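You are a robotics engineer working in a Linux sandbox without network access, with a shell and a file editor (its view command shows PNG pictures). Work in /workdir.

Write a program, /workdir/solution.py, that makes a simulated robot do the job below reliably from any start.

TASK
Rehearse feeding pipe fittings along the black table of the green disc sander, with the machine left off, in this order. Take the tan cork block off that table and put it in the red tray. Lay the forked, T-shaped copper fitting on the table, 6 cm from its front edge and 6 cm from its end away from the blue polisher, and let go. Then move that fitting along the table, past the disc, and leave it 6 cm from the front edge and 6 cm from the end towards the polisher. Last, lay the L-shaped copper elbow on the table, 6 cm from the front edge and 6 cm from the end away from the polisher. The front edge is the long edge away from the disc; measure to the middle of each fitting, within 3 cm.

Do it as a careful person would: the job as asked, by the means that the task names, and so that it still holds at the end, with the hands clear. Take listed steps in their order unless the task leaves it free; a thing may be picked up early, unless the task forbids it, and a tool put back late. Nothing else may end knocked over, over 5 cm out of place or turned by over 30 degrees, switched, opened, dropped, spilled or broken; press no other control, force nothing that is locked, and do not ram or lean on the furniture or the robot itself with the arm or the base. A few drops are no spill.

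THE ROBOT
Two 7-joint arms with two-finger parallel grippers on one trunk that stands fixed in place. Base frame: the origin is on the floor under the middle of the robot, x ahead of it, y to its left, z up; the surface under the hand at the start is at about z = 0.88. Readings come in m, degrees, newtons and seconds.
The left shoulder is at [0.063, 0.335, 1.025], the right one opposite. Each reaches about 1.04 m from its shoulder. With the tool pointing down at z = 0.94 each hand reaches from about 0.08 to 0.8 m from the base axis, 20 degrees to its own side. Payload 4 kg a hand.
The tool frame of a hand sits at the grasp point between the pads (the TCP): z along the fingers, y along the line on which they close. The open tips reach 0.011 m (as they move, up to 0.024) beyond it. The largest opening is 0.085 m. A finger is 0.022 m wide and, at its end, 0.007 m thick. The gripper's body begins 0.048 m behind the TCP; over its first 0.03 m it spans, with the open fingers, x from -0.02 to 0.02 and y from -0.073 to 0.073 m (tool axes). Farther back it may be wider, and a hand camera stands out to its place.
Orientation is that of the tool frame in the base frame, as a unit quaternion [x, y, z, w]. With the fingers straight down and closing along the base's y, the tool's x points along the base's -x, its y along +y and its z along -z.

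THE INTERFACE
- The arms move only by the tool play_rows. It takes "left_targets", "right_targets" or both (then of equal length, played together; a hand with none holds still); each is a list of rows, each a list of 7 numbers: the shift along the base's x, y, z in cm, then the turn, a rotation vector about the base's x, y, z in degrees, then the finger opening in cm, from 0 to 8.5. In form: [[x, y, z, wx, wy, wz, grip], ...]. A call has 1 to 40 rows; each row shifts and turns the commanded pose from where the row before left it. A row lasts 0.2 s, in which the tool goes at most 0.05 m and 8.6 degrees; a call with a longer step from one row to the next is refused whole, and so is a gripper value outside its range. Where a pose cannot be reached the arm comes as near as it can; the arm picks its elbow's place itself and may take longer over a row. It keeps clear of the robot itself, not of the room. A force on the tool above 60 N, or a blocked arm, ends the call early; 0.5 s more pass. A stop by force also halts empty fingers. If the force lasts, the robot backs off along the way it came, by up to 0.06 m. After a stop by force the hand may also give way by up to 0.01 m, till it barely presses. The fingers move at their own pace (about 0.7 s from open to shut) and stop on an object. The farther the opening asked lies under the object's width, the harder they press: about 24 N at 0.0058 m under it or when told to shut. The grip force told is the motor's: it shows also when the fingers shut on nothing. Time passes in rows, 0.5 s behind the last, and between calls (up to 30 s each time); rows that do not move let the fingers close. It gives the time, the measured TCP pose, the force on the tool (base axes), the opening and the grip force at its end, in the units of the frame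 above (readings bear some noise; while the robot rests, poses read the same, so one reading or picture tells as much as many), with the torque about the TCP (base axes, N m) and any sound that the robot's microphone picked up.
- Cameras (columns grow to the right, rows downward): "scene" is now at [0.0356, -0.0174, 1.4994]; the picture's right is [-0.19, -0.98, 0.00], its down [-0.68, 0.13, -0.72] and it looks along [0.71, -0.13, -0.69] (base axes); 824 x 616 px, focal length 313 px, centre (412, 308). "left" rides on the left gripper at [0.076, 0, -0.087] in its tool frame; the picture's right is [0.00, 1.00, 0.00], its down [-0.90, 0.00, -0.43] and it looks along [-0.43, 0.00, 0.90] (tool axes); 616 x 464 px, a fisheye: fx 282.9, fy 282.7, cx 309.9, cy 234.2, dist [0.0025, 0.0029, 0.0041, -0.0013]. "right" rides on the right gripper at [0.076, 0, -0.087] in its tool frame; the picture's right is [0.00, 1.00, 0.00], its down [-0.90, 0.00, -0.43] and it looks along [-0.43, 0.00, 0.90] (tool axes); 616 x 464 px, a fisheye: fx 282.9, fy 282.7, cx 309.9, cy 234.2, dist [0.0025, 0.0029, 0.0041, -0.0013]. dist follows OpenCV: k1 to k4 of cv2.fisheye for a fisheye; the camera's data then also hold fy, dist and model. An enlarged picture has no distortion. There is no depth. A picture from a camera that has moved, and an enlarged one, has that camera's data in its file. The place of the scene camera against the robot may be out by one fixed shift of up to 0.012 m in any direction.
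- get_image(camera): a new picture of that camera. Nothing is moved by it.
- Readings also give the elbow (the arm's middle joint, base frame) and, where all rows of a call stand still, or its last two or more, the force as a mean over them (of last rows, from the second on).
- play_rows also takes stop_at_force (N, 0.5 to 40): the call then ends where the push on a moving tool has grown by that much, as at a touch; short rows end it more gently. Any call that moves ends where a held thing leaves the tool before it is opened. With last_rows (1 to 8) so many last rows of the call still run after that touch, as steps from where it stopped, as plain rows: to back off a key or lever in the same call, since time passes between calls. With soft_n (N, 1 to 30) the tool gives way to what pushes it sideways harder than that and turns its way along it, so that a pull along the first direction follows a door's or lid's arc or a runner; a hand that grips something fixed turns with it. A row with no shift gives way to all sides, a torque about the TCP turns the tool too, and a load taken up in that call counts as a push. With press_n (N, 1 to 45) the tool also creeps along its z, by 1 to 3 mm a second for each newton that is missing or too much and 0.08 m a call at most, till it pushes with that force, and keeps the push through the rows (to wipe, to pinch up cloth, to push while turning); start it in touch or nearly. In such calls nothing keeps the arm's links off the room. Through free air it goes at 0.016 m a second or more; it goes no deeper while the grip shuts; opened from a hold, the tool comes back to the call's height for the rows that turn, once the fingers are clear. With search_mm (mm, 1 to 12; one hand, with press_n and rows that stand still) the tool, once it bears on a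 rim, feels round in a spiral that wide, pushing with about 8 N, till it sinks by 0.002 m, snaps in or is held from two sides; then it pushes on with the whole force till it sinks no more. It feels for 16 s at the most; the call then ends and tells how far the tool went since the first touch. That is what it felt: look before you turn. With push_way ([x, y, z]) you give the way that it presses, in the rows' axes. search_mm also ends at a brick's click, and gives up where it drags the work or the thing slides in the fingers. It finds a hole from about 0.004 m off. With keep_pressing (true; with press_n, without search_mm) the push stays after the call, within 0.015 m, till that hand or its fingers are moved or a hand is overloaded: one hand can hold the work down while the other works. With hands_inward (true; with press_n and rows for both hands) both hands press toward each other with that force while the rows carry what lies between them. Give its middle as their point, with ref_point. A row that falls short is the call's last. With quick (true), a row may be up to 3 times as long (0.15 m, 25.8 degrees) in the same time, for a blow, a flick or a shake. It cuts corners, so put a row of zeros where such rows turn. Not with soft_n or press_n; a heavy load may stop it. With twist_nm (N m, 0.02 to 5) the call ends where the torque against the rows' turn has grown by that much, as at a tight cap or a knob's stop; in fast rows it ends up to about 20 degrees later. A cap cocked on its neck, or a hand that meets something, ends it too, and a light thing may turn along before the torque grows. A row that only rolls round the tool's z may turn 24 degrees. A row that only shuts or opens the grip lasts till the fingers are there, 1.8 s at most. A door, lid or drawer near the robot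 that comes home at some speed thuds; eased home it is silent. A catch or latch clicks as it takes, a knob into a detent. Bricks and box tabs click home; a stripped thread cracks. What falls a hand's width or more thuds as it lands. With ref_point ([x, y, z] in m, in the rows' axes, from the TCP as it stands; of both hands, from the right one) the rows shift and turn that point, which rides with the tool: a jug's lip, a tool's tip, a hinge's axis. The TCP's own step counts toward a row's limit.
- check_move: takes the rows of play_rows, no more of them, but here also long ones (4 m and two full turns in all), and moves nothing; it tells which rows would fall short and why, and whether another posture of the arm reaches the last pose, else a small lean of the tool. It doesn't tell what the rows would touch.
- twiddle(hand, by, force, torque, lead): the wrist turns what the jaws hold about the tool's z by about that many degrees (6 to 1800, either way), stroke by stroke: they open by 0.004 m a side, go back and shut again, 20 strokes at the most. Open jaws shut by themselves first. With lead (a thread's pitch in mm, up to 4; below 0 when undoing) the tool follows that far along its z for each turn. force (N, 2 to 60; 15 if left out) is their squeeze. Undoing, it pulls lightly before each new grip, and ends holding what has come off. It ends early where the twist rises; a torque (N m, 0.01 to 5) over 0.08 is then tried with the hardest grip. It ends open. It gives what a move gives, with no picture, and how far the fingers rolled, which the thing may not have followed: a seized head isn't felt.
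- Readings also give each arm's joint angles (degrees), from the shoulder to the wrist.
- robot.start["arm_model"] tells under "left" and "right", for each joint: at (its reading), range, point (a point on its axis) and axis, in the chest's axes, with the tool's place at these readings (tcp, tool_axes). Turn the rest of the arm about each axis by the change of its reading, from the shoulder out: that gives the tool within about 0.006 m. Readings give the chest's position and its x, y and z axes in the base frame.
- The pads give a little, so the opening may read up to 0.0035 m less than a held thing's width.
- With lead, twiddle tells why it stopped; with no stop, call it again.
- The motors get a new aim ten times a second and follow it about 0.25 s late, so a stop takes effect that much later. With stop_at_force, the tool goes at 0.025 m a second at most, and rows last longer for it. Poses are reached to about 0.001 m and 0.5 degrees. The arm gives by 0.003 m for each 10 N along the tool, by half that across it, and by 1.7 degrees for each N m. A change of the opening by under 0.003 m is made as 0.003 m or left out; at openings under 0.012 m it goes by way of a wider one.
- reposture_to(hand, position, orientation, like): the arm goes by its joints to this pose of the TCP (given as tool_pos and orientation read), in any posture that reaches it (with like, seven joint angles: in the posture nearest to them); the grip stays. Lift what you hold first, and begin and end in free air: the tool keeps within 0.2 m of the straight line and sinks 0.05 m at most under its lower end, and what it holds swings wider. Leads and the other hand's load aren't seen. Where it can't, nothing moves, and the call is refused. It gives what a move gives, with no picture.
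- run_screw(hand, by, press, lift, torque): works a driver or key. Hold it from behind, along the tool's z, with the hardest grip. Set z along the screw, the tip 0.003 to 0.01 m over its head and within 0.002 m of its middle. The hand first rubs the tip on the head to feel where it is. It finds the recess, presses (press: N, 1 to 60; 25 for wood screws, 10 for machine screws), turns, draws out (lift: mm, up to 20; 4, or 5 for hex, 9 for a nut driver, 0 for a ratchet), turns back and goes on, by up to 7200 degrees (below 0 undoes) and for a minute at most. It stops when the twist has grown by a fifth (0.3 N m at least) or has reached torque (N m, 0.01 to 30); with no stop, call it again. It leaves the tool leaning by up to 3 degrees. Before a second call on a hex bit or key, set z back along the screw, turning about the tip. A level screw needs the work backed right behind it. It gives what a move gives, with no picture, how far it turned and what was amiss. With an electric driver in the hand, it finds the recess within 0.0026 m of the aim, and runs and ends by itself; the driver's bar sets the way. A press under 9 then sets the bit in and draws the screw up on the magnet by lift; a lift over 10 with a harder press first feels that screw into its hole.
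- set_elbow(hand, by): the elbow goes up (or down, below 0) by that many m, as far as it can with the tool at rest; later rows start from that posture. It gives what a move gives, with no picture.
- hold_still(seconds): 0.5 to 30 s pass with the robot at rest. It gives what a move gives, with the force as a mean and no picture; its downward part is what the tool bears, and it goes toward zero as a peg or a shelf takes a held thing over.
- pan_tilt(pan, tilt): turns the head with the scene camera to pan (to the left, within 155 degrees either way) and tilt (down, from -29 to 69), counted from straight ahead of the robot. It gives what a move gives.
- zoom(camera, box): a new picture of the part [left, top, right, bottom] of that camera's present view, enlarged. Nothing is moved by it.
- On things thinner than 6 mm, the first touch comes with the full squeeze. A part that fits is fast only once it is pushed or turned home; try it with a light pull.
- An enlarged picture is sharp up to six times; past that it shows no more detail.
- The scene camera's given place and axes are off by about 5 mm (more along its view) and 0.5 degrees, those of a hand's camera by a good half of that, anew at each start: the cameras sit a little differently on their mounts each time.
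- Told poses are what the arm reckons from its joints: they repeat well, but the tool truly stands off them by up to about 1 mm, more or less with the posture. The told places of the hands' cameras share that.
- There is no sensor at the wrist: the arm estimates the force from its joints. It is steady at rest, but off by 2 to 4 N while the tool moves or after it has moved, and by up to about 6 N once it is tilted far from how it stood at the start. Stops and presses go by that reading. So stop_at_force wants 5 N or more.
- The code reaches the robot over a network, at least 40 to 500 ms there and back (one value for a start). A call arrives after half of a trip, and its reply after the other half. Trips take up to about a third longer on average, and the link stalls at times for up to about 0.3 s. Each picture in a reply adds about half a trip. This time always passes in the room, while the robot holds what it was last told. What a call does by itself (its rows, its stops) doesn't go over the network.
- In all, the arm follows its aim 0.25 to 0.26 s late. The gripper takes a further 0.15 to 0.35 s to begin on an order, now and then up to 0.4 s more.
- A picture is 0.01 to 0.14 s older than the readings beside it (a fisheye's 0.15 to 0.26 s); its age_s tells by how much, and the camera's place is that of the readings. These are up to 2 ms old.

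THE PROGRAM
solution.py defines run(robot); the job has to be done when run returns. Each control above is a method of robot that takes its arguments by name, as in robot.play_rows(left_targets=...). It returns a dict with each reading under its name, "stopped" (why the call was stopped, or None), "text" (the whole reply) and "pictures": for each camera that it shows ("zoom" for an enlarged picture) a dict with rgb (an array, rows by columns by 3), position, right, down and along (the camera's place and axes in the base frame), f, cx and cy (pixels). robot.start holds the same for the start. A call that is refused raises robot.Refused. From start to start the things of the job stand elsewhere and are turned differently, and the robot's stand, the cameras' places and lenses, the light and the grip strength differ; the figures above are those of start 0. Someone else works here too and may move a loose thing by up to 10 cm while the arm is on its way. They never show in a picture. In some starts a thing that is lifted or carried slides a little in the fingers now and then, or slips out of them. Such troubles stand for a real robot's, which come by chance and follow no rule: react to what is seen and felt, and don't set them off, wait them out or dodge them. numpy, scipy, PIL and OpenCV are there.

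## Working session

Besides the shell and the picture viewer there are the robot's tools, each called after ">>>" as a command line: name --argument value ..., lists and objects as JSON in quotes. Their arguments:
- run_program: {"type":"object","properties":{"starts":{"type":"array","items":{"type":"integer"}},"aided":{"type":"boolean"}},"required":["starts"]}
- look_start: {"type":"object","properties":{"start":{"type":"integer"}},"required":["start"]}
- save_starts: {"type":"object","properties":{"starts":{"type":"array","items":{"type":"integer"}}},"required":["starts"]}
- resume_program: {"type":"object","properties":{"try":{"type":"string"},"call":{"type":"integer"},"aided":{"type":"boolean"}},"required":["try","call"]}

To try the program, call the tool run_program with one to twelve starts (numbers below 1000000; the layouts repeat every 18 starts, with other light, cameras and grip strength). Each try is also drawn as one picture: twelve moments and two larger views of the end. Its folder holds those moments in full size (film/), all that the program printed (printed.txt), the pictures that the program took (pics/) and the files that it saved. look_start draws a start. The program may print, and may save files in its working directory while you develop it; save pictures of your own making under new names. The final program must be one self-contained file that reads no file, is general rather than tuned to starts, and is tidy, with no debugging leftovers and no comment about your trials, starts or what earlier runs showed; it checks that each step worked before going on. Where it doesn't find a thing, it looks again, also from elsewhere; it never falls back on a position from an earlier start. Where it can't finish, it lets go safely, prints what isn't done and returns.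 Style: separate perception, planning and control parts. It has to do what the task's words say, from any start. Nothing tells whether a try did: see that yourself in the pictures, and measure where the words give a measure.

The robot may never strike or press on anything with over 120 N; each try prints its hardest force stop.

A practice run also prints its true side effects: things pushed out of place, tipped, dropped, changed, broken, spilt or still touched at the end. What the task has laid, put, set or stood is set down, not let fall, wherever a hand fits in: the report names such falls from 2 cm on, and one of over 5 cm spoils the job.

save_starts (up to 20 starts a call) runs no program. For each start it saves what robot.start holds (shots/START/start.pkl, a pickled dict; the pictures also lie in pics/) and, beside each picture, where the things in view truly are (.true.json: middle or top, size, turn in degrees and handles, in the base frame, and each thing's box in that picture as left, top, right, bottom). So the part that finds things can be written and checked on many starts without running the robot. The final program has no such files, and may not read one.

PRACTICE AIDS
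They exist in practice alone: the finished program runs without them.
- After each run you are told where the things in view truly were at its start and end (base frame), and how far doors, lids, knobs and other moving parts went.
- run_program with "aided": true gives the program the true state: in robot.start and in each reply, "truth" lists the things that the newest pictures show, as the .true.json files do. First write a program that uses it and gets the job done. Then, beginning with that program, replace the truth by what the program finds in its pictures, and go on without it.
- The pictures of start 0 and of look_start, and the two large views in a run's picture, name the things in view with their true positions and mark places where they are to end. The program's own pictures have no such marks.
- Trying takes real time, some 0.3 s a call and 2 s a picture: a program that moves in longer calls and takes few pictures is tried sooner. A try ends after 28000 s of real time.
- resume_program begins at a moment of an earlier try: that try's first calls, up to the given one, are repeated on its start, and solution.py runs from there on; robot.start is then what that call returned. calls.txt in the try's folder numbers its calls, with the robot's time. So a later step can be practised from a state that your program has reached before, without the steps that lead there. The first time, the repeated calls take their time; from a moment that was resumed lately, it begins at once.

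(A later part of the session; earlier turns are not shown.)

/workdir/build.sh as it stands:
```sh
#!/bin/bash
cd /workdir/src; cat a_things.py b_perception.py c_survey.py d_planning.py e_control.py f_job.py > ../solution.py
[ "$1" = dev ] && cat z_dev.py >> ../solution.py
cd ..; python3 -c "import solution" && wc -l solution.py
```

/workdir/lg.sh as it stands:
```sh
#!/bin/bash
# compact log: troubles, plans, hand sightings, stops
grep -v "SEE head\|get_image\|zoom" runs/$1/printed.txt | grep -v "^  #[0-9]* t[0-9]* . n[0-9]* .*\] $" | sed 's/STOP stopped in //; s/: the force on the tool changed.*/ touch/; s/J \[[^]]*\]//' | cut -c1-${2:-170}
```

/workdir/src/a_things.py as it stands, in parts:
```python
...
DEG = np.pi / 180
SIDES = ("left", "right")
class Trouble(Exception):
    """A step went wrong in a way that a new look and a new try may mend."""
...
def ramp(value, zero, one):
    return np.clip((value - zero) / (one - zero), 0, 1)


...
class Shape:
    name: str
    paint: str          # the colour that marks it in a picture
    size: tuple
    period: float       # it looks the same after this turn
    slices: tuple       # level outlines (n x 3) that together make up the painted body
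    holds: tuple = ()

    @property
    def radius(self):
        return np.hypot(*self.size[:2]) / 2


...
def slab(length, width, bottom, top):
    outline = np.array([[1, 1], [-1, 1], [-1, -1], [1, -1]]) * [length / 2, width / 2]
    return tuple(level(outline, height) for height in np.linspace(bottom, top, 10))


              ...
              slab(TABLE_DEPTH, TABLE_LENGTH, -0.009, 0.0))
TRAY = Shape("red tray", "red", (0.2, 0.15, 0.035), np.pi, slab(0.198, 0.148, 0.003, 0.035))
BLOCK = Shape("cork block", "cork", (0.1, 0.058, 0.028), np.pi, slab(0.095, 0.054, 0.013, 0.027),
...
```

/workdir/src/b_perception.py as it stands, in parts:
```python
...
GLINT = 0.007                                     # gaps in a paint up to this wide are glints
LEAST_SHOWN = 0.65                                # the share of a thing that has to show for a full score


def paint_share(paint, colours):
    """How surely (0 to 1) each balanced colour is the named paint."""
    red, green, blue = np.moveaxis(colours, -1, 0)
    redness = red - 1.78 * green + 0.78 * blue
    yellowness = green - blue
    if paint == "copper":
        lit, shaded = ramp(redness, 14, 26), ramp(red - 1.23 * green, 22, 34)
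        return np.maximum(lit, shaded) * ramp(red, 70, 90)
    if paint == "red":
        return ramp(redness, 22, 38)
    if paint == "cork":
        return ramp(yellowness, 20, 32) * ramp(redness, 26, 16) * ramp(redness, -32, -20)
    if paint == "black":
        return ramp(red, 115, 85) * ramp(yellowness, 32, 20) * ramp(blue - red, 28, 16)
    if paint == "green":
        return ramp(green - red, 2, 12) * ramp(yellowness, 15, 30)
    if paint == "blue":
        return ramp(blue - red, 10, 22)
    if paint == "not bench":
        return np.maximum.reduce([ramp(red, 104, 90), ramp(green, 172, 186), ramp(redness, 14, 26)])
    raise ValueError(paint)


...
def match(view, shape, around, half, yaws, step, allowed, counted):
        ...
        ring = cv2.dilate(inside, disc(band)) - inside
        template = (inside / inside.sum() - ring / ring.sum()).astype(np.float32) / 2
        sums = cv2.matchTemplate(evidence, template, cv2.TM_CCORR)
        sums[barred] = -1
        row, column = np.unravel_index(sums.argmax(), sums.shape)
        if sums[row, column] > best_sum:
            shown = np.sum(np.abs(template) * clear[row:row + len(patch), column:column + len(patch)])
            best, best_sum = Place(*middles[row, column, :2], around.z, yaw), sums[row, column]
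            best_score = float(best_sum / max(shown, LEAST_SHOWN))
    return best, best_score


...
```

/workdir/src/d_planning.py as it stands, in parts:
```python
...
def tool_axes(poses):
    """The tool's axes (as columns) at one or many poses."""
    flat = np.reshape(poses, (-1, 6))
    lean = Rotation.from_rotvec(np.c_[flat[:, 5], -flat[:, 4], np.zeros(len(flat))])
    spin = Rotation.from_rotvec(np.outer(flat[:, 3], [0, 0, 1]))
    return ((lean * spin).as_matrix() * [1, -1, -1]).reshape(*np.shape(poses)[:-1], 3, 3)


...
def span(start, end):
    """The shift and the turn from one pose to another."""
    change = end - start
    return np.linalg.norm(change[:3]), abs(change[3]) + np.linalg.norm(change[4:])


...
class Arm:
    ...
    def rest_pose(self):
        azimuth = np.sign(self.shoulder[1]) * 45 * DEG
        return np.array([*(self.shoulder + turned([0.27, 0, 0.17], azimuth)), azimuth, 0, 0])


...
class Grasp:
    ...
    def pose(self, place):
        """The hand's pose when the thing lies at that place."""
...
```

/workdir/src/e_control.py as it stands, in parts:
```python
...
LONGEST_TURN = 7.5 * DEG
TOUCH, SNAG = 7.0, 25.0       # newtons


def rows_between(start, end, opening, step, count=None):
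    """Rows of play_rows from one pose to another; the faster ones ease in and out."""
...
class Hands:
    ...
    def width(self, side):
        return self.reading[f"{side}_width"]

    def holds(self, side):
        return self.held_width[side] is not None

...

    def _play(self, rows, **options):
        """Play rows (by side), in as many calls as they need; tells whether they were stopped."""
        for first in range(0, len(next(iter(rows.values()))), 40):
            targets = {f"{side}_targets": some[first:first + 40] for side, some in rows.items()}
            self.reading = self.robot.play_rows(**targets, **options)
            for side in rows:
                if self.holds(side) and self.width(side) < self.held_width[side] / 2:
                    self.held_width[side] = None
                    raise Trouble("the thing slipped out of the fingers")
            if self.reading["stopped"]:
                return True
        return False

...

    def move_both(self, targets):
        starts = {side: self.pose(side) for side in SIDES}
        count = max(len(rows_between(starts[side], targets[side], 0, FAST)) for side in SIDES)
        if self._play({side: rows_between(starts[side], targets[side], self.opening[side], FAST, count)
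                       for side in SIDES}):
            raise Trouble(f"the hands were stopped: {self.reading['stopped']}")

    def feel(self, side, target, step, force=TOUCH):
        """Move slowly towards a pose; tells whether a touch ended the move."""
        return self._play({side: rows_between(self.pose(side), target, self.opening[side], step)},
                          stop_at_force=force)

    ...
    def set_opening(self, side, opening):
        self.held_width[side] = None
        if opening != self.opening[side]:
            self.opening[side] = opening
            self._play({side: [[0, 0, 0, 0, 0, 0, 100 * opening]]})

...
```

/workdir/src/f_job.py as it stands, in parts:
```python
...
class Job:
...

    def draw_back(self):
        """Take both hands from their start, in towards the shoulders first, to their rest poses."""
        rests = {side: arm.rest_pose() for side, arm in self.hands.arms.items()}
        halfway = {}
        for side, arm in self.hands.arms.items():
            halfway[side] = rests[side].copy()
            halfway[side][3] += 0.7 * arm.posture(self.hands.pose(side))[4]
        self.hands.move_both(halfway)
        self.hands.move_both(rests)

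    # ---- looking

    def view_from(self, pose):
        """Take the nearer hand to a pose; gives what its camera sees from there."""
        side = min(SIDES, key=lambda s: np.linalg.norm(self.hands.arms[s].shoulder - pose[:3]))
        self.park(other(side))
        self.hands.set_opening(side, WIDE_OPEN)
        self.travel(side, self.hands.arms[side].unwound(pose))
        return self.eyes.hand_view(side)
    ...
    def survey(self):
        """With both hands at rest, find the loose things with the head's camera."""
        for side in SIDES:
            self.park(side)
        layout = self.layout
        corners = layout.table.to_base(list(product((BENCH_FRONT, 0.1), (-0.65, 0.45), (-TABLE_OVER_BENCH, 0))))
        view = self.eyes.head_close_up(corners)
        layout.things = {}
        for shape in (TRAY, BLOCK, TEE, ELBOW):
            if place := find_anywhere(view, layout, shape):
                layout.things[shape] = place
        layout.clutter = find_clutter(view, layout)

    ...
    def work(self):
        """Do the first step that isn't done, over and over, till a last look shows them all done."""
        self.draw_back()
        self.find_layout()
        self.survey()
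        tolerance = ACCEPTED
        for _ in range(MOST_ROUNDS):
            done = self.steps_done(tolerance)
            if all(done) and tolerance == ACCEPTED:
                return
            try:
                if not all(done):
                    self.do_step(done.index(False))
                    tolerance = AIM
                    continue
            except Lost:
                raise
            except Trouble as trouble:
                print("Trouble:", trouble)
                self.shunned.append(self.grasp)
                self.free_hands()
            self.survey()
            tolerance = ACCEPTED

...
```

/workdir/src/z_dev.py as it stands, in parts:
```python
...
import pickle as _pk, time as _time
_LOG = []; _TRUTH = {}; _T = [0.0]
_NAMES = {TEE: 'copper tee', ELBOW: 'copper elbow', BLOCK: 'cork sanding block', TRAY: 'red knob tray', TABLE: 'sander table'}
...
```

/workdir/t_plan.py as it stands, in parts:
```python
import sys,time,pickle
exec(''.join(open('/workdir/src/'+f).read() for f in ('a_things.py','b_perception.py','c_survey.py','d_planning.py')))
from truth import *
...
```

View /workdir/pics/a.png

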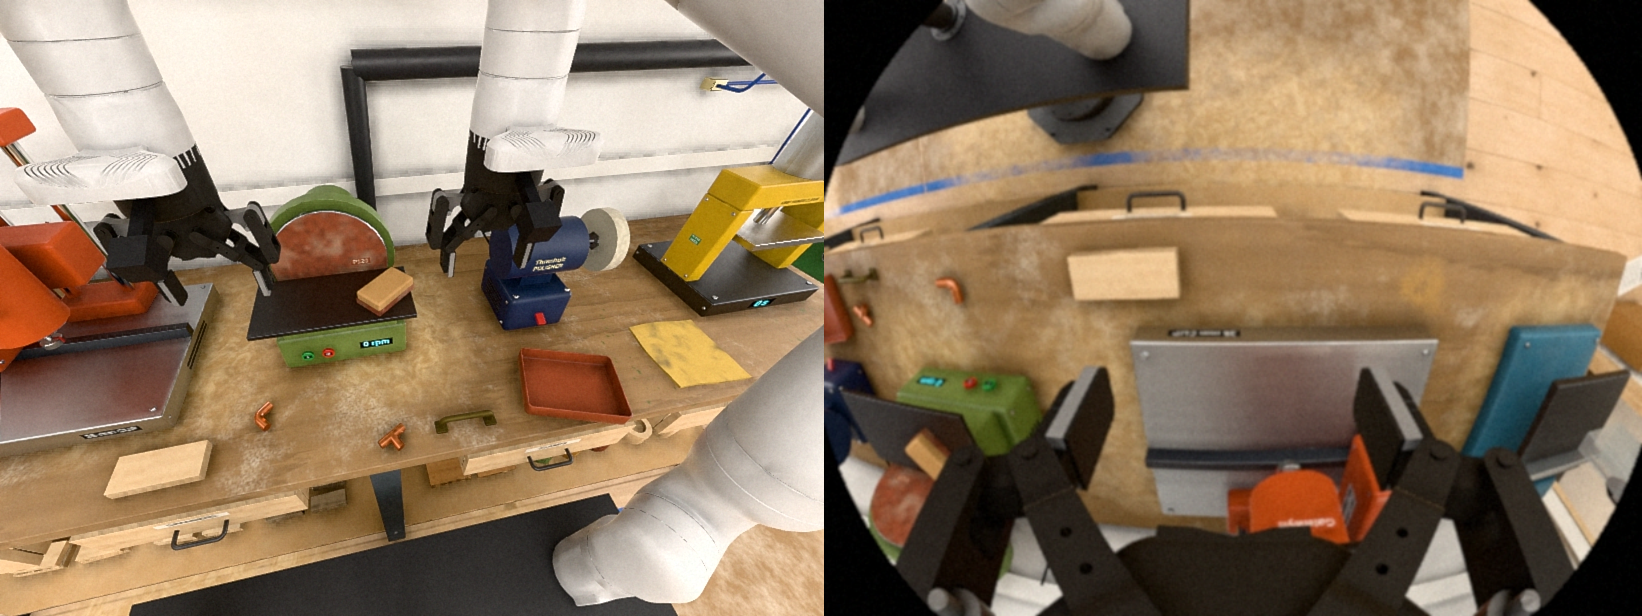

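View /workdir/runs/006_start1/film.png

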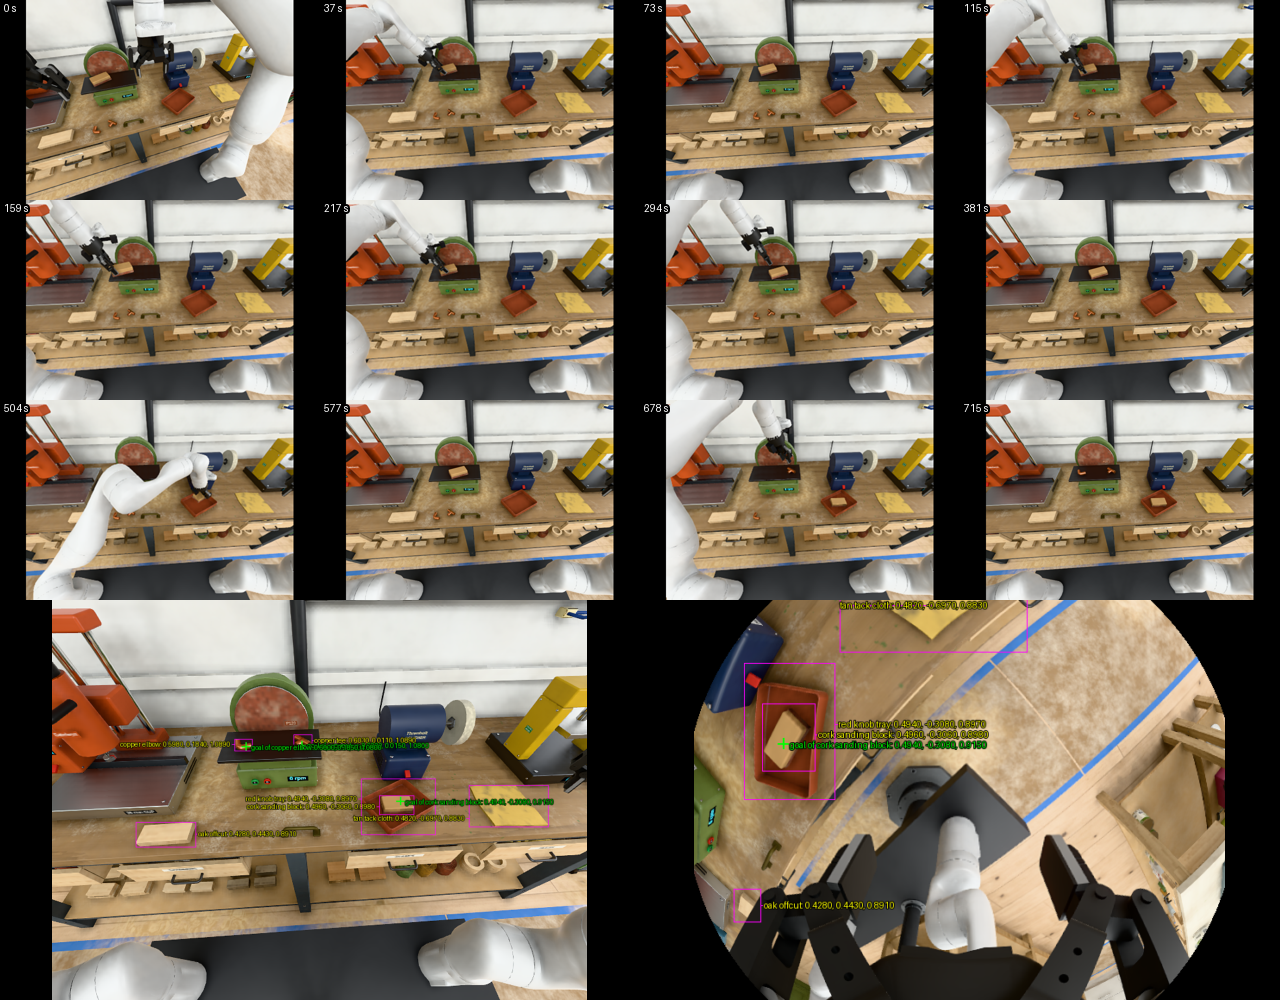

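```bash
cd /workdir; cat > solution.py <<'EOF'
import numpy as np
from scipy.spatial.transform import Rotation
def run(robot):
    for side,sg in (('left',1),('right',-1)):
        az=sg*np.radians(55)
        pos=[0.063+0.26*np.cos(az),sg*0.335+0.26*np.sin(az),1.195]
        q=Rotation.from_matrix(Rotation.from_rotvec([0,0,az]).as_matrix()*[1,-1,-1]).as_quat()
        r=robot.reposture_to(hand=side,position=[float(p) for p in pos],orientation=q.tolist(),like=[-50,-4,0,84,0,101,0])
        print(r['t'],r[side+'_tool_pos'],r[side+'_joint angles'],r['stopped'],r['text'][:200])
    robot.pan_tilt(pan=35,tilt=25); robot.get_image(camera='scene'); robot.get_image(camera='left')
EOF
```

```text
(no output)
```

>>> run_program --starts '[2,8,15]' --aided true

```text
start 2: the program ran to its end; ended at 19 s after 5 calls; force stops 0; side effects: none; picture: runs/007_start2/film.png
truly, at the start (base frame, m): cork sanding block middle [0.584, 0.147, 1.094], turned -119.0 degrees; red knob tray middle [0.492, -0.154, 0.897], turned 120.0 degrees; copper tee middle [0.419, 0.187, 0.889], turned -12.0 degrees; sander table top [0.61, 0.1, 1.08], turned -90.0 degrees; copper elbow middle [0.501, 0.28, 0.889], turned 100.0 degrees; polisher switch middle [0.605, -0.37, 0.933], turned to -25.0 degrees (shut -25.0, open 25.0); polishing mop middle [0.71, -0.535, 1.07], turned to 0.0 degrees (shut 0.0, open 360.0); dull salvaged pull middle [0.409, 0.044, 0.9], turned -92.0 degrees; sanding disc middle [0.701, 0.1, 1.1], turned to 0.0 degrees (shut 0.0, open 360.0); disc sander start button middle [0.603, 0.182, 0.93], slid to -0.0 (shut 0.0, open 0.003)
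truly, at the end (base frame, m): cork sanding block middle [0.584, 0.147, 1.094], turned -119.0 degrees; red knob tray middle [0.492, -0.154, 0.897], turned 120.0 degrees; copper tee middle [0.419, 0.187, 0.889], turned -12.0 degrees; sander table top [0.61, 0.1, 1.08], turned -90.0 degrees; copper elbow middle [0.501, 0.28, 0.889], turned 100.0 degrees; oak offcut middle [0.428, 0.443, 0.891], turned -89.0 degrees; tan tack cloth middle [0.482, -0.697, 0.883], its own corners [[0.389, -0.786, 0.883], [0.566, -0.791, 0.883], [0.573, -0.614, 0.883], [0.396, -0.609, 0.884]], 100% lying open
truly, parts that move: polisher switch turns from -25 (shut) to 25 (open) degrees: -25 at the start, -25 to -25 on the way, -25 at the end; polishing mop turns from 0 (shut) to 360 (open) degrees: 0 at the start, 0 to 0 on the way, 0 at the end; sanding disc turns from 0 (shut) to 360 (open) degrees: 0 at the start, 0 to 0 on the way, 0 at the end; disc sander start button slides from 0 (shut) to 3 (open) mm: -0 at the start, -0 to -0 on the way, -0 at the end
8.4 [0.2117, 0.548, 1.1953] [-52.9, -5.9, 2.1, 84.6, 0.3, 101.3, 0.2] None t: 8.4
left_tool_pos: [0.2117, 0.548, 1.1953]
left_orientation: [0.888, 0.46, 0.0, -0.001]
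left_ft_force: [0.6, 0.7, 0.1]
left_ft_torque: [0.12, 0.0, -0.09]
left_width: 0.0853
left_grip_force: 0.0
lef
16.6 [0.2123, -0.5479, 1.1953] [-48.0, -6.0, 6.2, 84.7, 0.7, 101.3, -0.5] None t: 16.6
left_tool_pos: [0.212, 0.5481, 1.1952]
left_orientation: [0.888, 0.46, 0.0, -0.001]
left_ft_force: [0.2, 0.6, 0.9]
left_ft_torque: [0.11, -0.04, 0.03]
left_width: 0.0853
left_grip_force: 0.0
l

start 8: the program ran to its end; ended at 18 s after 5 calls; force stops 0; side effects: none; picture: runs/007_start8/film.png
truly, at the start (base frame, m): cork sanding block middle [0.629, 0.119, 1.094], turned 33.0 degrees; red knob tray middle [0.484, -0.417, 0.897], turned 98.0 degrees; copper tee middle [0.49, -0.229, 0.889], turned 50.0 degrees; sander table top [0.61, 0.05, 1.08], turned -90.0 degrees; copper elbow middle [0.444, 0.073, 0.889], turned -179.0 degrees; dull salvaged pull middle [0.409, -0.203, 0.9], turned -92.0 degrees; hinge borer head middle [0.718, 0.62, 1.154], slid to -0.0 (shut 0.0, open 0.06); oak offcut middle [0.428, 0.393, 0.891], turned -89.0 degrees; hinge borer cup bit middle [0.68, 0.62, 1.007], turned to 0.0 degrees (shut 0.0, open 360.0)
truly, at the end (base frame, m): cork sanding block middle [0.629, 0.119, 1.094], turned 33.0 degrees; red knob tray middle [0.484, -0.417, 0.897], turned 98.0 degrees; copper tee middle [0.49, -0.229, 0.889], turned 50.0 degrees; sander table top [0.61, 0.05, 1.08], turned -90.0 degrees; copper elbow middle [0.444, 0.073, 0.889], turned -179.0 degrees; oak offcut middle [0.428, 0.393, 0.891], turned -89.0 degrees
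truly, parts that move: hinge borer head slides from 0 (shut) to 60 (open) mm: -0 at the start, -0 to -0 on the way, -0 at the end; hinge borer cup bit turns from 0 (shut) to 360 (open) degrees: 0 at the start, 0 to 0 on the way, 0 at the end
7.6 [0.2121, 0.5483, 1.1951] [-52.2, -5.8, 2.8, 84.6, 0.2, 101.3, -0.1] None t: 7.6
left_tool_pos: [0.2121, 0.5483, 1.1951]
left_orientation: [0.886, 0.463, 0.0, 0.001]
left_ft_force: [1.4, 0.8, 1.3]
left_ft_torque: [0.02, 0.26, 0.06]
left_width: 0.0852
left_grip_force: 0.0
le
15.9 [0.212, -0.548, 1.1951] [-50.4, -6.0, 4.5, 84.7, 0.2, 101.2, 0.1] None t: 15.9
left_tool_pos: [0.2121, 0.5484, 1.195]
left_orientation: [0.886, 0.463, 0.0, 0.001]
left_ft_force: [0.7, 0.6, 0.1]
left_ft_torque: [0.05, 0.06, 0.01]
left_width: 0.0852
left_grip_force: 0.0
le

start 15: the program ran to its end; ended at 19 s after 5 calls; force stops 0; side effects: none; picture: runs/007_start15/film.png
truly, at the start (base frame, m): cork sanding block middle [0.503, -0.051, 1.094], turned -49.0 degrees; red knob tray middle [0.344, -0.417, 0.897], turned 72.0 degrees; copper tee middle [0.3, -0.029, 0.889], turned 120.0 degrees; sander table top [0.51, 0.05, 1.08], turned -90.0 degrees; copper elbow middle [0.397, 0.225, 0.889], turned 134.0 degrees; sanding disc middle [0.601, 0.05, 1.1], turned to 0.0 degrees (shut 0.0, open 360.0); dull salvaged pull middle [0.309, -0.174, 0.9], turned -92.0 degrees; disc sander start button middle [0.503, 0.132, 0.93], slid to -0.0 (shut 0.0, open 0.003); disc sander stop button middle [0.503, 0.088, 0.93], slid to -0.0 (shut 0.0, open 0.003); oak offcut middle [0.328, 0.393, 0.891], turned -89.0 degrees
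truly, at the end (base frame, m): cork sanding block middle [0.503, -0.051, 1.094], turned -49.0 degrees; red knob tray middle [0.344, -0.417, 0.897], turned 72.0 degrees; copper tee middle [0.3, -0.029, 0.889], turned 120.0 degrees; sander table top [0.51, 0.05, 1.08], turned -90.0 degrees; copper elbow middle [0.397, 0.225, 0.889], turned 134.0 degrees; oak offcut middle [0.328, 0.393, 0.891], turned -89.0 degrees; tan tack cloth middle [0.382, -0.747, 0.883], its own corners [[0.289, -0.836, 0.883], [0.466, -0.841, 0.883], [0.473, -0.664, 0.883], [0.296, -0.659, 0.884]], 100% lying open; polisher switch middle [0.505, -0.42, 0.933], turned to -25.0 degrees (shut -25.0, open 25.0); hinge borer head middle [0.618, 0.62, 1.154], slid to -0.0 (shut 0.0, open 0.06); polishing mop middle [0.61, -0.585, 1.07], turned to 0.0 degrees (shut 0.0, open 360.0); hinge borer cup bit middle [0.58, 0.62, 1.007], turned to 0.0 degrees (shut 0.0, open 360.0); hinge borer switch middle [0.535, 0.775, 0.998], turned to -25.0 degrees (shut -25.0, open 25.0)
truly, parts that move: sanding disc turns from 0 (shut) to 360 (open) degrees: 0 at the start, 0 to 0 on the way, 0 at the end; disc sander start button slides from 0 (shut) to 3 (open) mm: -0 at the start, -0 to -0 on the way, -0 at the end; disc sander stop button slides from 0 (shut) to 3 (open) mm: -0 at the start, -0 to -0 on the way, -0 at the end; hinge borer head slides from 0 (shut) to 60 (open) mm: -0 at the start, -0 to -0 on the way, -0 at the end; hinge borer cup bit turns from 0 (shut) to 360 (open) degrees: 0 at the start, 0 to 0 on the way, 0 at the end; hinge borer switch turns from -25 (shut) to 25 (open) degrees: -25 at the start, -25 to -25 on the way, -25 at the end; polisher switch turns from -25 (shut) to 25 (open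) degrees: -25 at the start, -25 to -25 on the way, -25 at the end; polishing mop turns from 0 (shut) to 360 (open) degrees: 0 at the start, 0 to 0 on the way, 0 at the end
8.1 [0.2123, 0.5478, 1.1952] [-50.6, -5.9, 4.0, 84.7, 0.4, 101.3, -0.5] None t: 8.1
left_tool_pos: [0.2123, 0.5478, 1.1952]
left_orientation: [0.887, 0.462, -0.001, 0.0]
left_ft_force: [0.7, -0.1, -1.1]
left_ft_torque: [0.1, 0.16, 0.0]
left_width: 0.0853
left_grip_force: 0.0
l
16.4 [0.2121, -0.5479, 1.1946] [-53.0, -5.8, 2.2, 84.7, 0.0, 101.2, 0.2] None t: 16.4
left_tool_pos: [0.2124, 0.5478, 1.1951]
left_orientation: [0.887, 0.462, -0.001, 0.0]
left_ft_force: [0.7, -1.1, -0.2]
left_ft_torque: [-0.05, 0.24, 0.13]
left_width: 0.0853
left_grip_force: 0
```

```bash
cd /workdir; ls runs/007_start15/pics; python3 -c "
import cv2,numpy as np,glob
f=sorted(glob.glob('runs/007_start15/pics/*.png'))
ims=[cv2.imread(x) for x in f[-2:]]
ims=[cv2.resize(i,(818,616)) for i in ims]
cv2.imwrite('pics/a.png',np.hstack(ims))"
```

```text
000_left.json
000_left.png
000_right.json
000_right.png
000_scene.json
000_scene.png
006_scene.json
006_scene.png
007_left.json
007_left.png
```

View /workdir/pics/a.png

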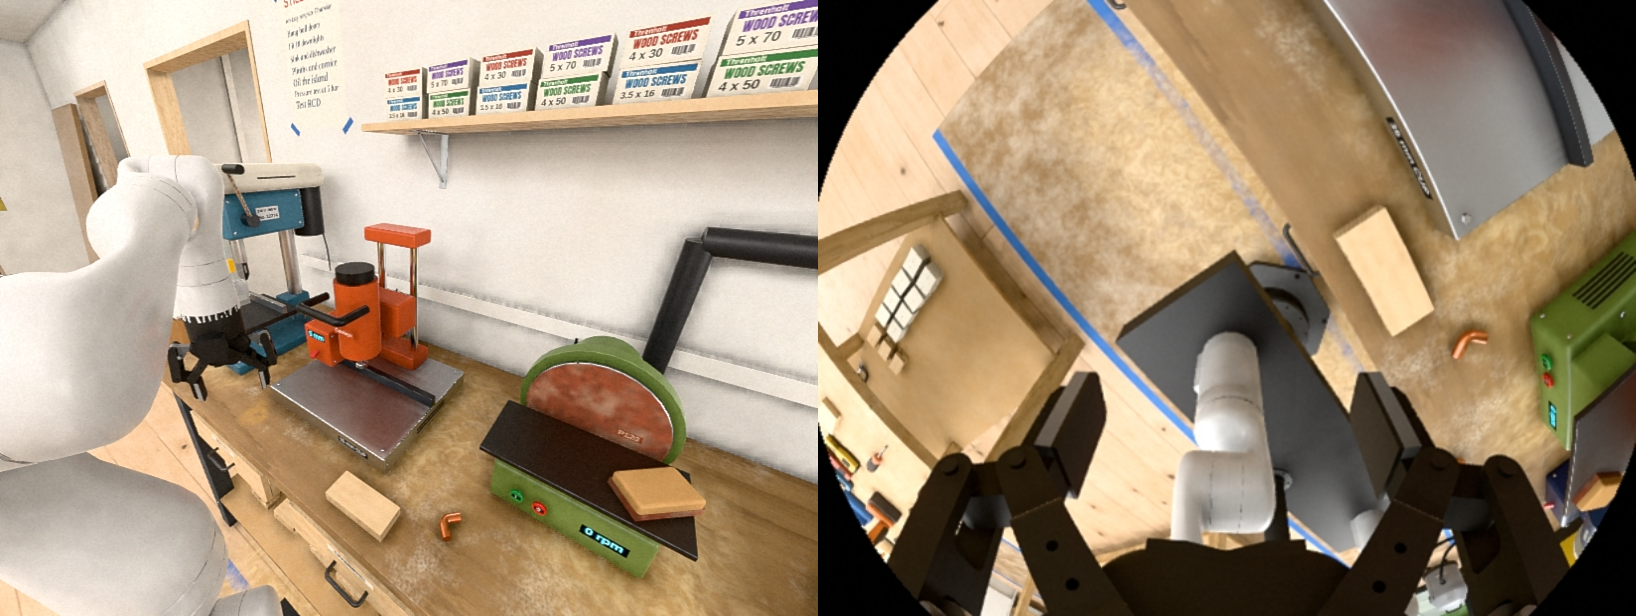

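```bash
cd /workdir; python3 - <<'EOF'
def sub(f,a,b):
    p='/workdir/src/'+f; s=open(p).read(); assert a in s,(f,a); open(p,'w').write(s.replace(a,b,1))
def cut(f,a,b,new=''):
    p='/workdir/src/'+f; s=open(p).read(); i=s.index(a); j=s.index(b,i); open(p,'w').write(s[:i]+new+s[j:])
sub('b_perception.py','return ramp(redness, 22, 38)','return np.maximum(ramp(redness, 22, 38), ramp(red / (green + 4), 1.6, 1.85))')
sub('d_planning.py','* 45 * DEG','* 55 * DEG'); sub('d_planning.py','[0.27, 0, 0.17]','[0.26, 0, 0.17]')
cut('e_control.py','    def move_both','    def feel','''    def draw_back(self, side):
        """Swing an arm by its joints from whatever posture it starts in to its rest pose."""
        rest = self.arms[side].rest_pose()
        self.reading = self.robot.reposture_to(hand=side, position=rest[:3].tolist(), like=REST_JOINTS,
                                               orientation=Rotation.from_matrix(tool_axes(rest)).as_quat().tolist())
        self._check_arrival(side, rest)

''')
cut('e_control.py','    def _play','    def draw_back','''    def _play(self, side, rows, **options):
        """Play rows, in as many calls as they need; tells whether they were stopped."""
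        for first in range(0, len(rows), 40):
            self.reading = self.robot.play_rows(**{f"{side}_targets": rows[first:first + 40]}, **options)
            if self.holds(side) and self.width(side) < self.held_width[side] / 2:
                self.held_width[side] = None
                raise Trouble("the thing slipped out of the fingers")
            if self.reading["stopped"]:
                return True
        return False

    def _check_arrival(self, side, target):
        if self.reading["stopped"]:
            raise Trouble(f"the {side} hand was stopped: {self.reading['stopped']}")
        shift, turn = span(self.pose(side), target)
        if shift > 0.012 or turn > 6 * DEG:
            raise Trouble(f"the {side} hand fell short of its aim")

    def move(self, side, target, step):
        self._play(side, rows_between(self.pose(side), target, self.opening[side], step))
        self._check_arrival(side, target)

''')
sub('e_control.py','''        return self._play({side: rows_between(self.pose(side), target, self.opening[side], step)},
                          stop_at_force=force)''','''        return self._play(side, rows_between(self.pose(side), target, self.opening[side], step), stop_at_force=force)''')
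sub('e_control.py','self._play({side: [[0, 0, 0, 0, 0, 0, 100 * opening]]})','self._play(side, [[0, 0, 0, 0, 0, 0, 100 * opening]])')
sub('e_control.py','TOUCH, SNAG = 7.0, 25.0       # newtons\n','TOUCH, SNAG = 7.0, 25.0                     # newtons\nREST_JOINTS = [-50, -4, 0, 84, 0, 101, 0]   # degrees: elbow up, last joint in the middle of its range\n')
cut('f_job.py','    def draw_back','    # ---- looking')
sub('f_job.py','        self.draw_back()\n','        for side in SIDES:\n            self.hands.draw_back(side)\n')
sub('b_perception.py','LEAST_SHOWN = 0.65                                # the share of a thing that has to show for a full score\n','')
sub('b_perception.py','max(shown, LEAST_SHOWN)','max(shown, shape.least_shown)')
sub('a_things.py','    holds: tuple = ()\n','    holds: tuple = ()\n    least_shown: float = 0.75      # so much of it has to show in a picture to be sure of it\n')
sub('a_things.py','slab(0.198, 0.148, 0.003, 0.035))','slab(0.198, 0.148, 0.003, 0.035), least_shown=0.3)')
EOF
cat > ed.py <<'EOF'
def sub(f,a,b):
    p='/workdir/src/'+f; s=open(p).read(); assert a in s,(f,a); open(p,'w').write(s.replace(a,b,1))
def cut(f,a,b,new=''):
    p='/workdir/src/'+f; s=open(p).read(); i=s.index(a); j=s.index(b,i); open(p,'w').write(s[:i]+new+s[j:])
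EOF
python3 - <<'EOF'
import sys; sys.path.insert(0,'/workdir')
from ed import *
# keep the reply of run_program short: the full log goes to a file
sub('z_dev.py',"_LOG = [];","""import builtins as _b
_FH = []
def print(*a, **k):
    if not _FH: _FH.append(open('log.txt', 'w'))
    _b.print(*a, file=_FH[0], flush=True)
    if a and str(a[0]).split(':')[0] in ('Trouble', 'Giving up', 'Not done'): _b.print(*[str(x)[:100] for x in a])
_LOG = [];""")
EOF
sed -i 's#runs/$1/printed.txt#runs/$1/log.txt#' lg.sh; ./build.sh dev
```

```text
1264 solution.py
```

>>> run_program --starts '[2,3,4,5,6,7]' --aided true

```text
start 2: the program ran to its end; ended at 167 s after 92 calls; force stops 0; side effects: none; picture: runs/008_start2/film.png
truly, at the start (base frame, m): cork sanding block middle [0.584, 0.147, 1.094], turned -119.0 degrees; red knob tray middle [0.492, -0.154, 0.897], turned 120.0 degrees; copper tee middle [0.419, 0.187, 0.889], turned -12.0 degrees; sander table top [0.61, 0.1, 1.08], turned -90.0 degrees; copper elbow middle [0.501, 0.28, 0.889], turned 100.0 degrees; polisher switch middle [0.605, -0.37, 0.933], turned to -25.0 degrees (shut -25.0, open 25.0); polishing mop middle [0.71, -0.535, 1.07], turned to 0.0 degrees (shut 0.0, open 360.0); dull salvaged pull middle [0.409, 0.044, 0.9], turned -92.0 degrees; sanding disc middle [0.701, 0.1, 1.1], turned to 0.0 degrees (shut 0.0, open 360.0); disc sander start button middle [0.603, 0.182, 0.93], slid to -0.0 (shut 0.0, open 0.003)
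truly, at the end (base frame, m): cork sanding block middle [0.491, -0.153, 0.898], turned -107.0 degrees; red knob tray middle [0.492, -0.154, 0.897], turned 120.0 degrees; copper tee middle [0.603, 0.016, 1.089], turned -46.0 degrees; sander table top [0.61, 0.1, 1.08], turned -90.0 degrees; copper elbow middle [0.608, 0.191, 1.089], turned 104.0 degrees; oak offcut middle [0.428, 0.443, 0.891], turned -89.0 degrees; tan tack cloth middle [0.482, -0.697, 0.883], its own corners [[0.389, -0.786, 0.883], [0.566, -0.791, 0.883], [0.573, -0.614, 0.883], [0.396, -0.609, 0.884]], 100% lying open
truly, parts that move: polisher switch turns from -25 (shut) to 25 (open) degrees: -25 at the start, -25 to -25 on the way, -25 at the end; polishing mop turns from 0 (shut) to 360 (open) degrees: 0 at the start, 0 to 0 on the way, 0 at the end; sanding disc turns from 0 (shut) to 360 (open) degrees: 0 at the start, 0 to 0 on the way, 0 at the end; disc sander start button slides from 0 (shut) to 3 (open) mm: -0 at the start, -0 to -0 on the way, -0 at the end; disc sander stop button slides from 0 (shut) to 3 (open) mm: -0 at the start, -0 to -0 on the way, -0 at the end; clamps drawer slides from 0 (shut) to 306 (open) mm: 0 at the start, 0 to 0 on the way, 0 at the end; spanners drawer slides from 0 (shut) to 306 (open) mm: 0 at the start, 0 to 0 on the way, 0 at the end; hinge borer cup bit turns from 0 (shut) to 360 (open) degrees: 0 at the start, 0 to 0 on the way, 0 at the end

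start 3: the program ran to its end; ended at 156 s after 87 calls; force stops 0; side effects: none; picture: runs/008_start3/film.png
truly, at the start (base frame, m): cork sanding block middle [0.614, -0.003, 1.094], turned 8.0 degrees; red knob tray middle [0.468, -0.296, 0.897], turned -90.0 degrees; copper tee middle [0.488, 0.048, 0.889], turned -22.0 degrees; sander table top [0.61, 0.05, 1.08], turned -90.0 degrees; copper elbow middle [0.513, 0.26, 0.889], turned -133.0 degrees; dull salvaged pull middle [0.409, -0.017, 0.9], turned -92.0 degrees; sanding disc middle [0.701, 0.05, 1.1], turned to 0.0 degrees (shut 0.0, open 360.0); disc sander start button middle [0.603, 0.132, 0.93], slid to -0.0 (shut 0.0, open 0.003); oak offcut middle [0.428, 0.393, 0.891], turned -89.0 degrees; disc sander stop button middle [0.603, 0.088, 0.93], slid to -0.0 (shut 0.0, open 0.003)
truly, at the end (base frame, m): cork sanding block middle [0.467, -0.296, 0.898], turned 45.0 degrees; red knob tray middle [0.468, -0.296, 0.897], turned -90.0 degrees; copper tee middle [0.599, -0.033, 1.089], turned 1.0 degrees; sander table top [0.61, 0.05, 1.08], turned -90.0 degrees; copper elbow middle [0.595, 0.134, 1.089], turned -139.0 degrees; oak offcut middle [0.428, 0.393, 0.891], turned -89.0 degrees
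truly, parts that move: sanding disc turns from 0 (shut) to 360 (open) degrees: 0 at the start, 0 to 0 on the way, 0 at the end; disc sander start button slides from 0 (shut) to 3 (open) mm: -0 at the start, -0 to -0 on the way, -0 at the end; disc sander stop button slides from 0 (shut) to 3 (open) mm: -0 at the start, -0 to -0 on the way, -0 at the end; polisher switch turns from -25 (shut) to 25 (open) degrees: -25 at the start, -25 to -25 on the way, -25 at the end; polishing mop turns from 0 (shut) to 360 (open) degrees: 0 at the start, 0 to 0 on the way, 0 at the end; clamps drawer slides from 0 (shut) to 306 (open) mm: 0 at the start, 0 to 0 on the way, 0 at the end; spanners drawer slides from 0 (shut) to 306 (open) mm: 0 at the start, 0 to 0 on the way, 0 at the end; hinge borer cup bit turns from 0 (shut) to 360 (open) degrees: 0 at the start, 0 to 0 on the way, 0 at the end

start 4: the program ran to its end; ended at 21 s after 8 calls; force stops 0; side effects: none; picture: runs/008_start4/film.png
truly, at the start (base frame, m): cork sanding block middle [0.535, 0.085, 1.094], turned 41.0 degrees; red knob tray middle [0.381, -0.392, 0.897], turned -112.0 degrees; copper tee middle [0.384, 0.077, 0.889], turned -72.0 degrees; sander table top [0.51, 0.1, 1.08], turned -90.0 degrees; copper elbow middle [0.283, 0.226, 0.889], turned -90.0 degrees; sanding disc middle [0.601, 0.1, 1.1], turned to 0.0 degrees (shut 0.0, open 360.0); dull salvaged pull middle [0.309, -0.044, 0.9], turned -92.0 degrees; disc sander start button middle [0.503, 0.182, 0.93], slid to -0.0 (shut 0.0, open 0.003); disc sander stop button middle [0.503, 0.138, 0.93], slid to -0.0 (shut 0.0, open 0.003); polisher switch middle [0.505, -0.37, 0.933], turned to -25.0 degrees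 (shut -25.0, open 25.0); oak offcut middle [0.328, 0.443, 0.891], turned -89.0 degrees
truly, at the end (base frame, m): cork sanding block middle [0.535, 0.085, 1.094], turned 41.0 degrees; red knob tray middle [0.381, -0.392, 0.897], turned -112.0 degrees; copper tee middle [0.384, 0.077, 0.889], turned -72.0 degrees; sander table top [0.51, 0.1, 1.08], turned -90.0 degrees; copper elbow middle [0.283, 0.226, 0.889], turned -90.0 degrees; oak offcut middle [0.328, 0.443, 0.891], turned -89.0 degrees; tan tack cloth middle [0.382, -0.697, 0.883], its own corners [[0.289, -0.786, 0.883], [0.466, -0.791, 0.883], [0.473, -0.614, 0.883], [0.296, -0.609, 0.884]], 100% lying open; polishing mop middle [0.61, -0.535, 1.07], turned to 0.0 degrees (shut 0.0, open 360.0); hinge borer head middle [0.618, 0.67, 1.154], slid to -0.0 (shut 0.0, open 0.06); hinge borer cup bit middle [0.58, 0.67, 1.007], turned to 0.0 degrees (shut 0.0, open 360.0); polisher switch middle [0.505, -0.37, 0.933], turned to -25.0 degrees (shut -25.0, open 25.0)
truly, parts that move: sanding disc turns from 0 (shut) to 360 (open) degrees: 0 at the start, 0 to 0 on the way, 0 at the end; disc sander start button slides from 0 (shut) to 3 (open) mm: -0 at the start, -0 to -0 on the way, -0 at the end; disc sander stop button slides from 0 (shut) to 3 (open) mm: -0 at the start, -0 to -0 on the way, -0 at the end; polisher switch turns from -25 (shut) to 25 (open) degrees: -25 at the start, -25 to -25 on the way, -25 at the end; hinge borer head slides from 0 (shut) to 60 (open) mm: -0 at the start, -0 to -0 on the way, -0 at the end; hinge borer cup bit turns from 0 (shut) to 360 (open) degrees: 0 at the start, 0 to 0 on the way, 0 at the end; polishing mop turns from 0 (shut) to 360 (open) degrees: 0 at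 the start, 0 to 0 on the way, 0 at the end
Giving up: the sander and the polisher weren't found
Not done: put the cork block in the red tray
Not done: lay the tee on the table at the end away from the polisher
Not done: move the tee along the table to the end towards the polisher
Not done: lay the elbow on the table at the end away from the polisher

start 5: the program ran to its end; ended at 346 s after 217 calls; force stops 0; side effects: none; picture: runs/008_start5/film.png
truly, at the start (base frame, m): cork sanding block middle [0.584, 0.131, 1.094], turned -177.0 degrees; red knob tray middle [0.448, -0.296, 0.897], turned -139.0 degrees; copper tee middle [0.502, 0.196, 0.889], turned -108.0 degrees; sander table top [0.61, 0.1, 1.08], turned -90.0 degrees; copper elbow middle [0.43, 0.281, 0.889], turned -9.0 degrees; dull salvaged pull middle [0.409, 0.092, 0.9], turned -92.0 degrees; sanding disc middle [0.701, 0.1, 1.1], turned to 0.0 degrees (shut 0.0, open 360.0); disc sander start button middle [0.603, 0.182, 0.93], slid to -0.0 (shut 0.0, open 0.003); disc sander stop button middle [0.603, 0.138, 0.93], slid to -0.0 (shut 0.0, open 0.003)
truly, at the end (base frame, m): cork sanding block middle [0.45, -0.292, 0.898], turned 160.0 degrees; red knob tray middle [0.449, -0.297, 0.897], turned -139.0 degrees; copper tee middle [0.607, 0.02, 1.089], turned -126.0 degrees; sander table top [0.61, 0.1, 1.08], turned -90.0 degrees; copper elbow middle [0.633, 0.19, 1.089], turned 47.0 degrees; oak offcut middle [0.428, 0.443, 0.891], turned -89.0 degrees; tan tack cloth middle [0.482, -0.697, 0.883], its own corners [[0.389, -0.786, 0.883], [0.566, -0.791, 0.883], [0.573, -0.614, 0.883], [0.396, -0.609, 0.884]], 100% lying open
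truly, parts that move: sanding disc turns from 0 (shut) to 360 (open) degrees: 0 at the start, 0 to 0 on the way, 0 at the end; disc sander start button slides from 0 (shut) to 3 (open) mm: -0 at the start, -0 to -0 on the way, -0 at the end; disc sander stop button slides from 0 (shut) to 3 (open) mm: -0 at the start, -0 to -0 on the way, -0 at the end; polisher switch turns from -25 (shut) to 25 (open) degrees: -25 at the start, -25 to -25 on the way, -25 at the end; polishing mop turns from 0 (shut) to 360 (open) degrees: 0 at the start, 0 to 0 on the way, 0 at the end; clamps drawer slides from 0 (shut) to 306 (open) mm: 0 at the start, 0 to 0 on the way, 0 at the end; spanners drawer slides from 0 (shut) to 306 (open) mm: 0 at the start, 0 to 0 on the way, 0 at the end; hinge borer cup bit turns from 0 (shut) to 360 (open) degrees: 0 at the start, 0 to 0 on the way, 0 at the end

start 6: the program ran to its end; ended at 162 s after 87 calls; force stops 0; side effects: none; picture: runs/008_start6/film.png
truly, at the start (base frame, m): cork sanding block middle [0.533, 0.199, 1.094], turned 138.0 degrees; red knob tray middle [0.429, -0.327, 0.897], turned 92.0 degrees; copper tee middle [0.432, -0.114, 0.889], turned -36.0 degrees; sander table top [0.56, 0.15, 1.08], turned -90.0 degrees; copper elbow middle [0.447, 0.312, 0.889], turned -131.0 degrees; dull salvaged pull middle [0.359, -0.144, 0.9], turned -92.0 degrees; sanding disc middle [0.651, 0.15, 1.1], turned to 0.0 degrees (shut 0.0, open 360.0); disc sander stop button middle [0.553, 0.188, 0.93], slid to -0.0 (shut 0.0, open 0.003); disc sander start button middle [0.553, 0.232, 0.93], slid to -0.0 (shut 0.0, open 0.003); polisher switch middle [0.555, -0.32, 0.933], turned to -25.0 degrees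 (shut -25.0, open 25.0)
truly, at the end (base frame, m): cork sanding block middle [0.431, -0.325, 0.898], turned 138.0 degrees; red knob tray middle [0.429, -0.327, 0.897], turned 92.0 degrees; copper tee middle [0.554, 0.066, 1.089], turned -30.0 degrees; sander table top [0.56, 0.15, 1.08], turned -90.0 degrees; copper elbow middle [0.549, 0.235, 1.089], turned -141.0 degrees; oak offcut middle [0.378, 0.493, 0.891], turned -89.0 degrees; tan tack cloth middle [0.432, -0.647, 0.883], its own corners [[0.339, -0.736, 0.883], [0.516, -0.741, 0.883], [0.523, -0.564, 0.883], [0.346, -0.559, 0.884]], 100% lying open
truly, parts that move: sanding disc turns from 0 (shut) to 360 (open) degrees: 0 at the start, 0 to 0 on the way, 0 at the end; disc sander stop button slides from 0 (shut) to 3 (open) mm: -0 at the start, -0 to -0 on the way, -0 at the end; disc sander start button slides from 0 (shut) to 3 (open) mm: -0 at the start, -0 to -0 on the way, -0 at the end; polisher switch turns from -25 (shut) to 25 (open) degrees: -25 at the start, -25 to -25 on the way, -25 at the end; polishing mop turns from 0 (shut) to 360 (open) degrees: 0 at the start, 0 to 0 on the way, 0 at the end; clamps drawer slides from 0 (shut) to 306 (open) mm: 0 at the start, 0 to 0 on the way, 0 at the end; spanners drawer slides from 0 (shut) to 306 (open) mm: 0 at the start, 0 to 0 on the way, 0 at the end; hinge borer cup bit turns from 0 (shut) to 360 (open) degrees: 0 at the start, 0 to 0 on the way, 0 at the end

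start 7: the program ran to its end; ended at 160 s after 89 calls; force stops 0; side effects: none; picture: runs/008_start7/film.png
truly, at the start (base frame, m): cork sanding block middle [0.572, 0.043, 1.094], turned 38.0 degrees; red knob tray middle [0.429, -0.306, 0.897], turned -6.0 degrees; copper tee middle [0.465, -0.008, 0.889], turned -99.0 degrees; sander table top [0.56, 0.15, 1.08], turned -90.0 degrees; copper elbow middle [0.425, 0.244, 0.889], turned -60.0 degrees; sanding disc middle [0.651, 0.15, 1.1], turned to 0.0 degrees (shut 0.0, open 360.0); dull salvaged pull middle [0.359, -0.142, 0.9], turned -92.0 degrees; disc sander stop button middle [0.553, 0.188, 0.93], slid to -0.0 (shut 0.0, open 0.003); disc sander start button middle [0.553, 0.232, 0.93], slid to -0.0 (shut 0.0, open 0.003); polisher switch middle [0.555, -0.32, 0.933], turned to -25.0 degrees (shut -25.0, open 25.0)
truly, at the end (base frame, m): cork sanding block middle [0.429, -0.303, 0.898], turned 38.0 degrees; red knob tray middle [0.429, -0.306, 0.897], turned -6.0 degrees; copper tee middle [0.555, 0.066, 1.089], turned -104.0 degrees; sander table top [0.56, 0.15, 1.08], turned -90.0 degrees; copper elbow middle [0.556, 0.234, 1.089], turned -63.0 degrees; oak offcut middle [0.378, 0.493, 0.891], turned -89.0 degrees; tan tack cloth middle [0.432, -0.647, 0.883], its own corners [[0.339, -0.736, 0.883], [0.516, -0.741, 0.883], [0.523, -0.564, 0.883], [0.346, -0.559, 0.884]], 100% lying open
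truly, parts that move: sanding disc turns from 0 (shut) to 360 (open) degrees: 0 at the start, 0 to 0 on the way, 0 at the end; disc sander stop button slides from 0 (shut) to 3 (open) mm: -0 at the start, -0 to -0 on the way, -0 at the end; disc sander start button slides from 0 (shut) to 3 (open) mm: -0 at the start, -0 to -0 on the way, -0 at the end; polisher switch turns from -25 (shut) to 25 (open) degrees: -25 at the start, -25 to -25 on the way, -25 at the end; polishing mop turns from 0 (shut) to 360 (open) degrees: 0 at the start, 0 to 0 on the way, 0 at the end; clamps drawer slides from 0 (shut) to 306 (open) mm: 0 at the start, 0 to 0 on the way, 0 at the end; spanners drawer slides from 0 (shut) to 306 (open) mm: 0 at the start, 0 to 0 on the way, 0 at the end
```

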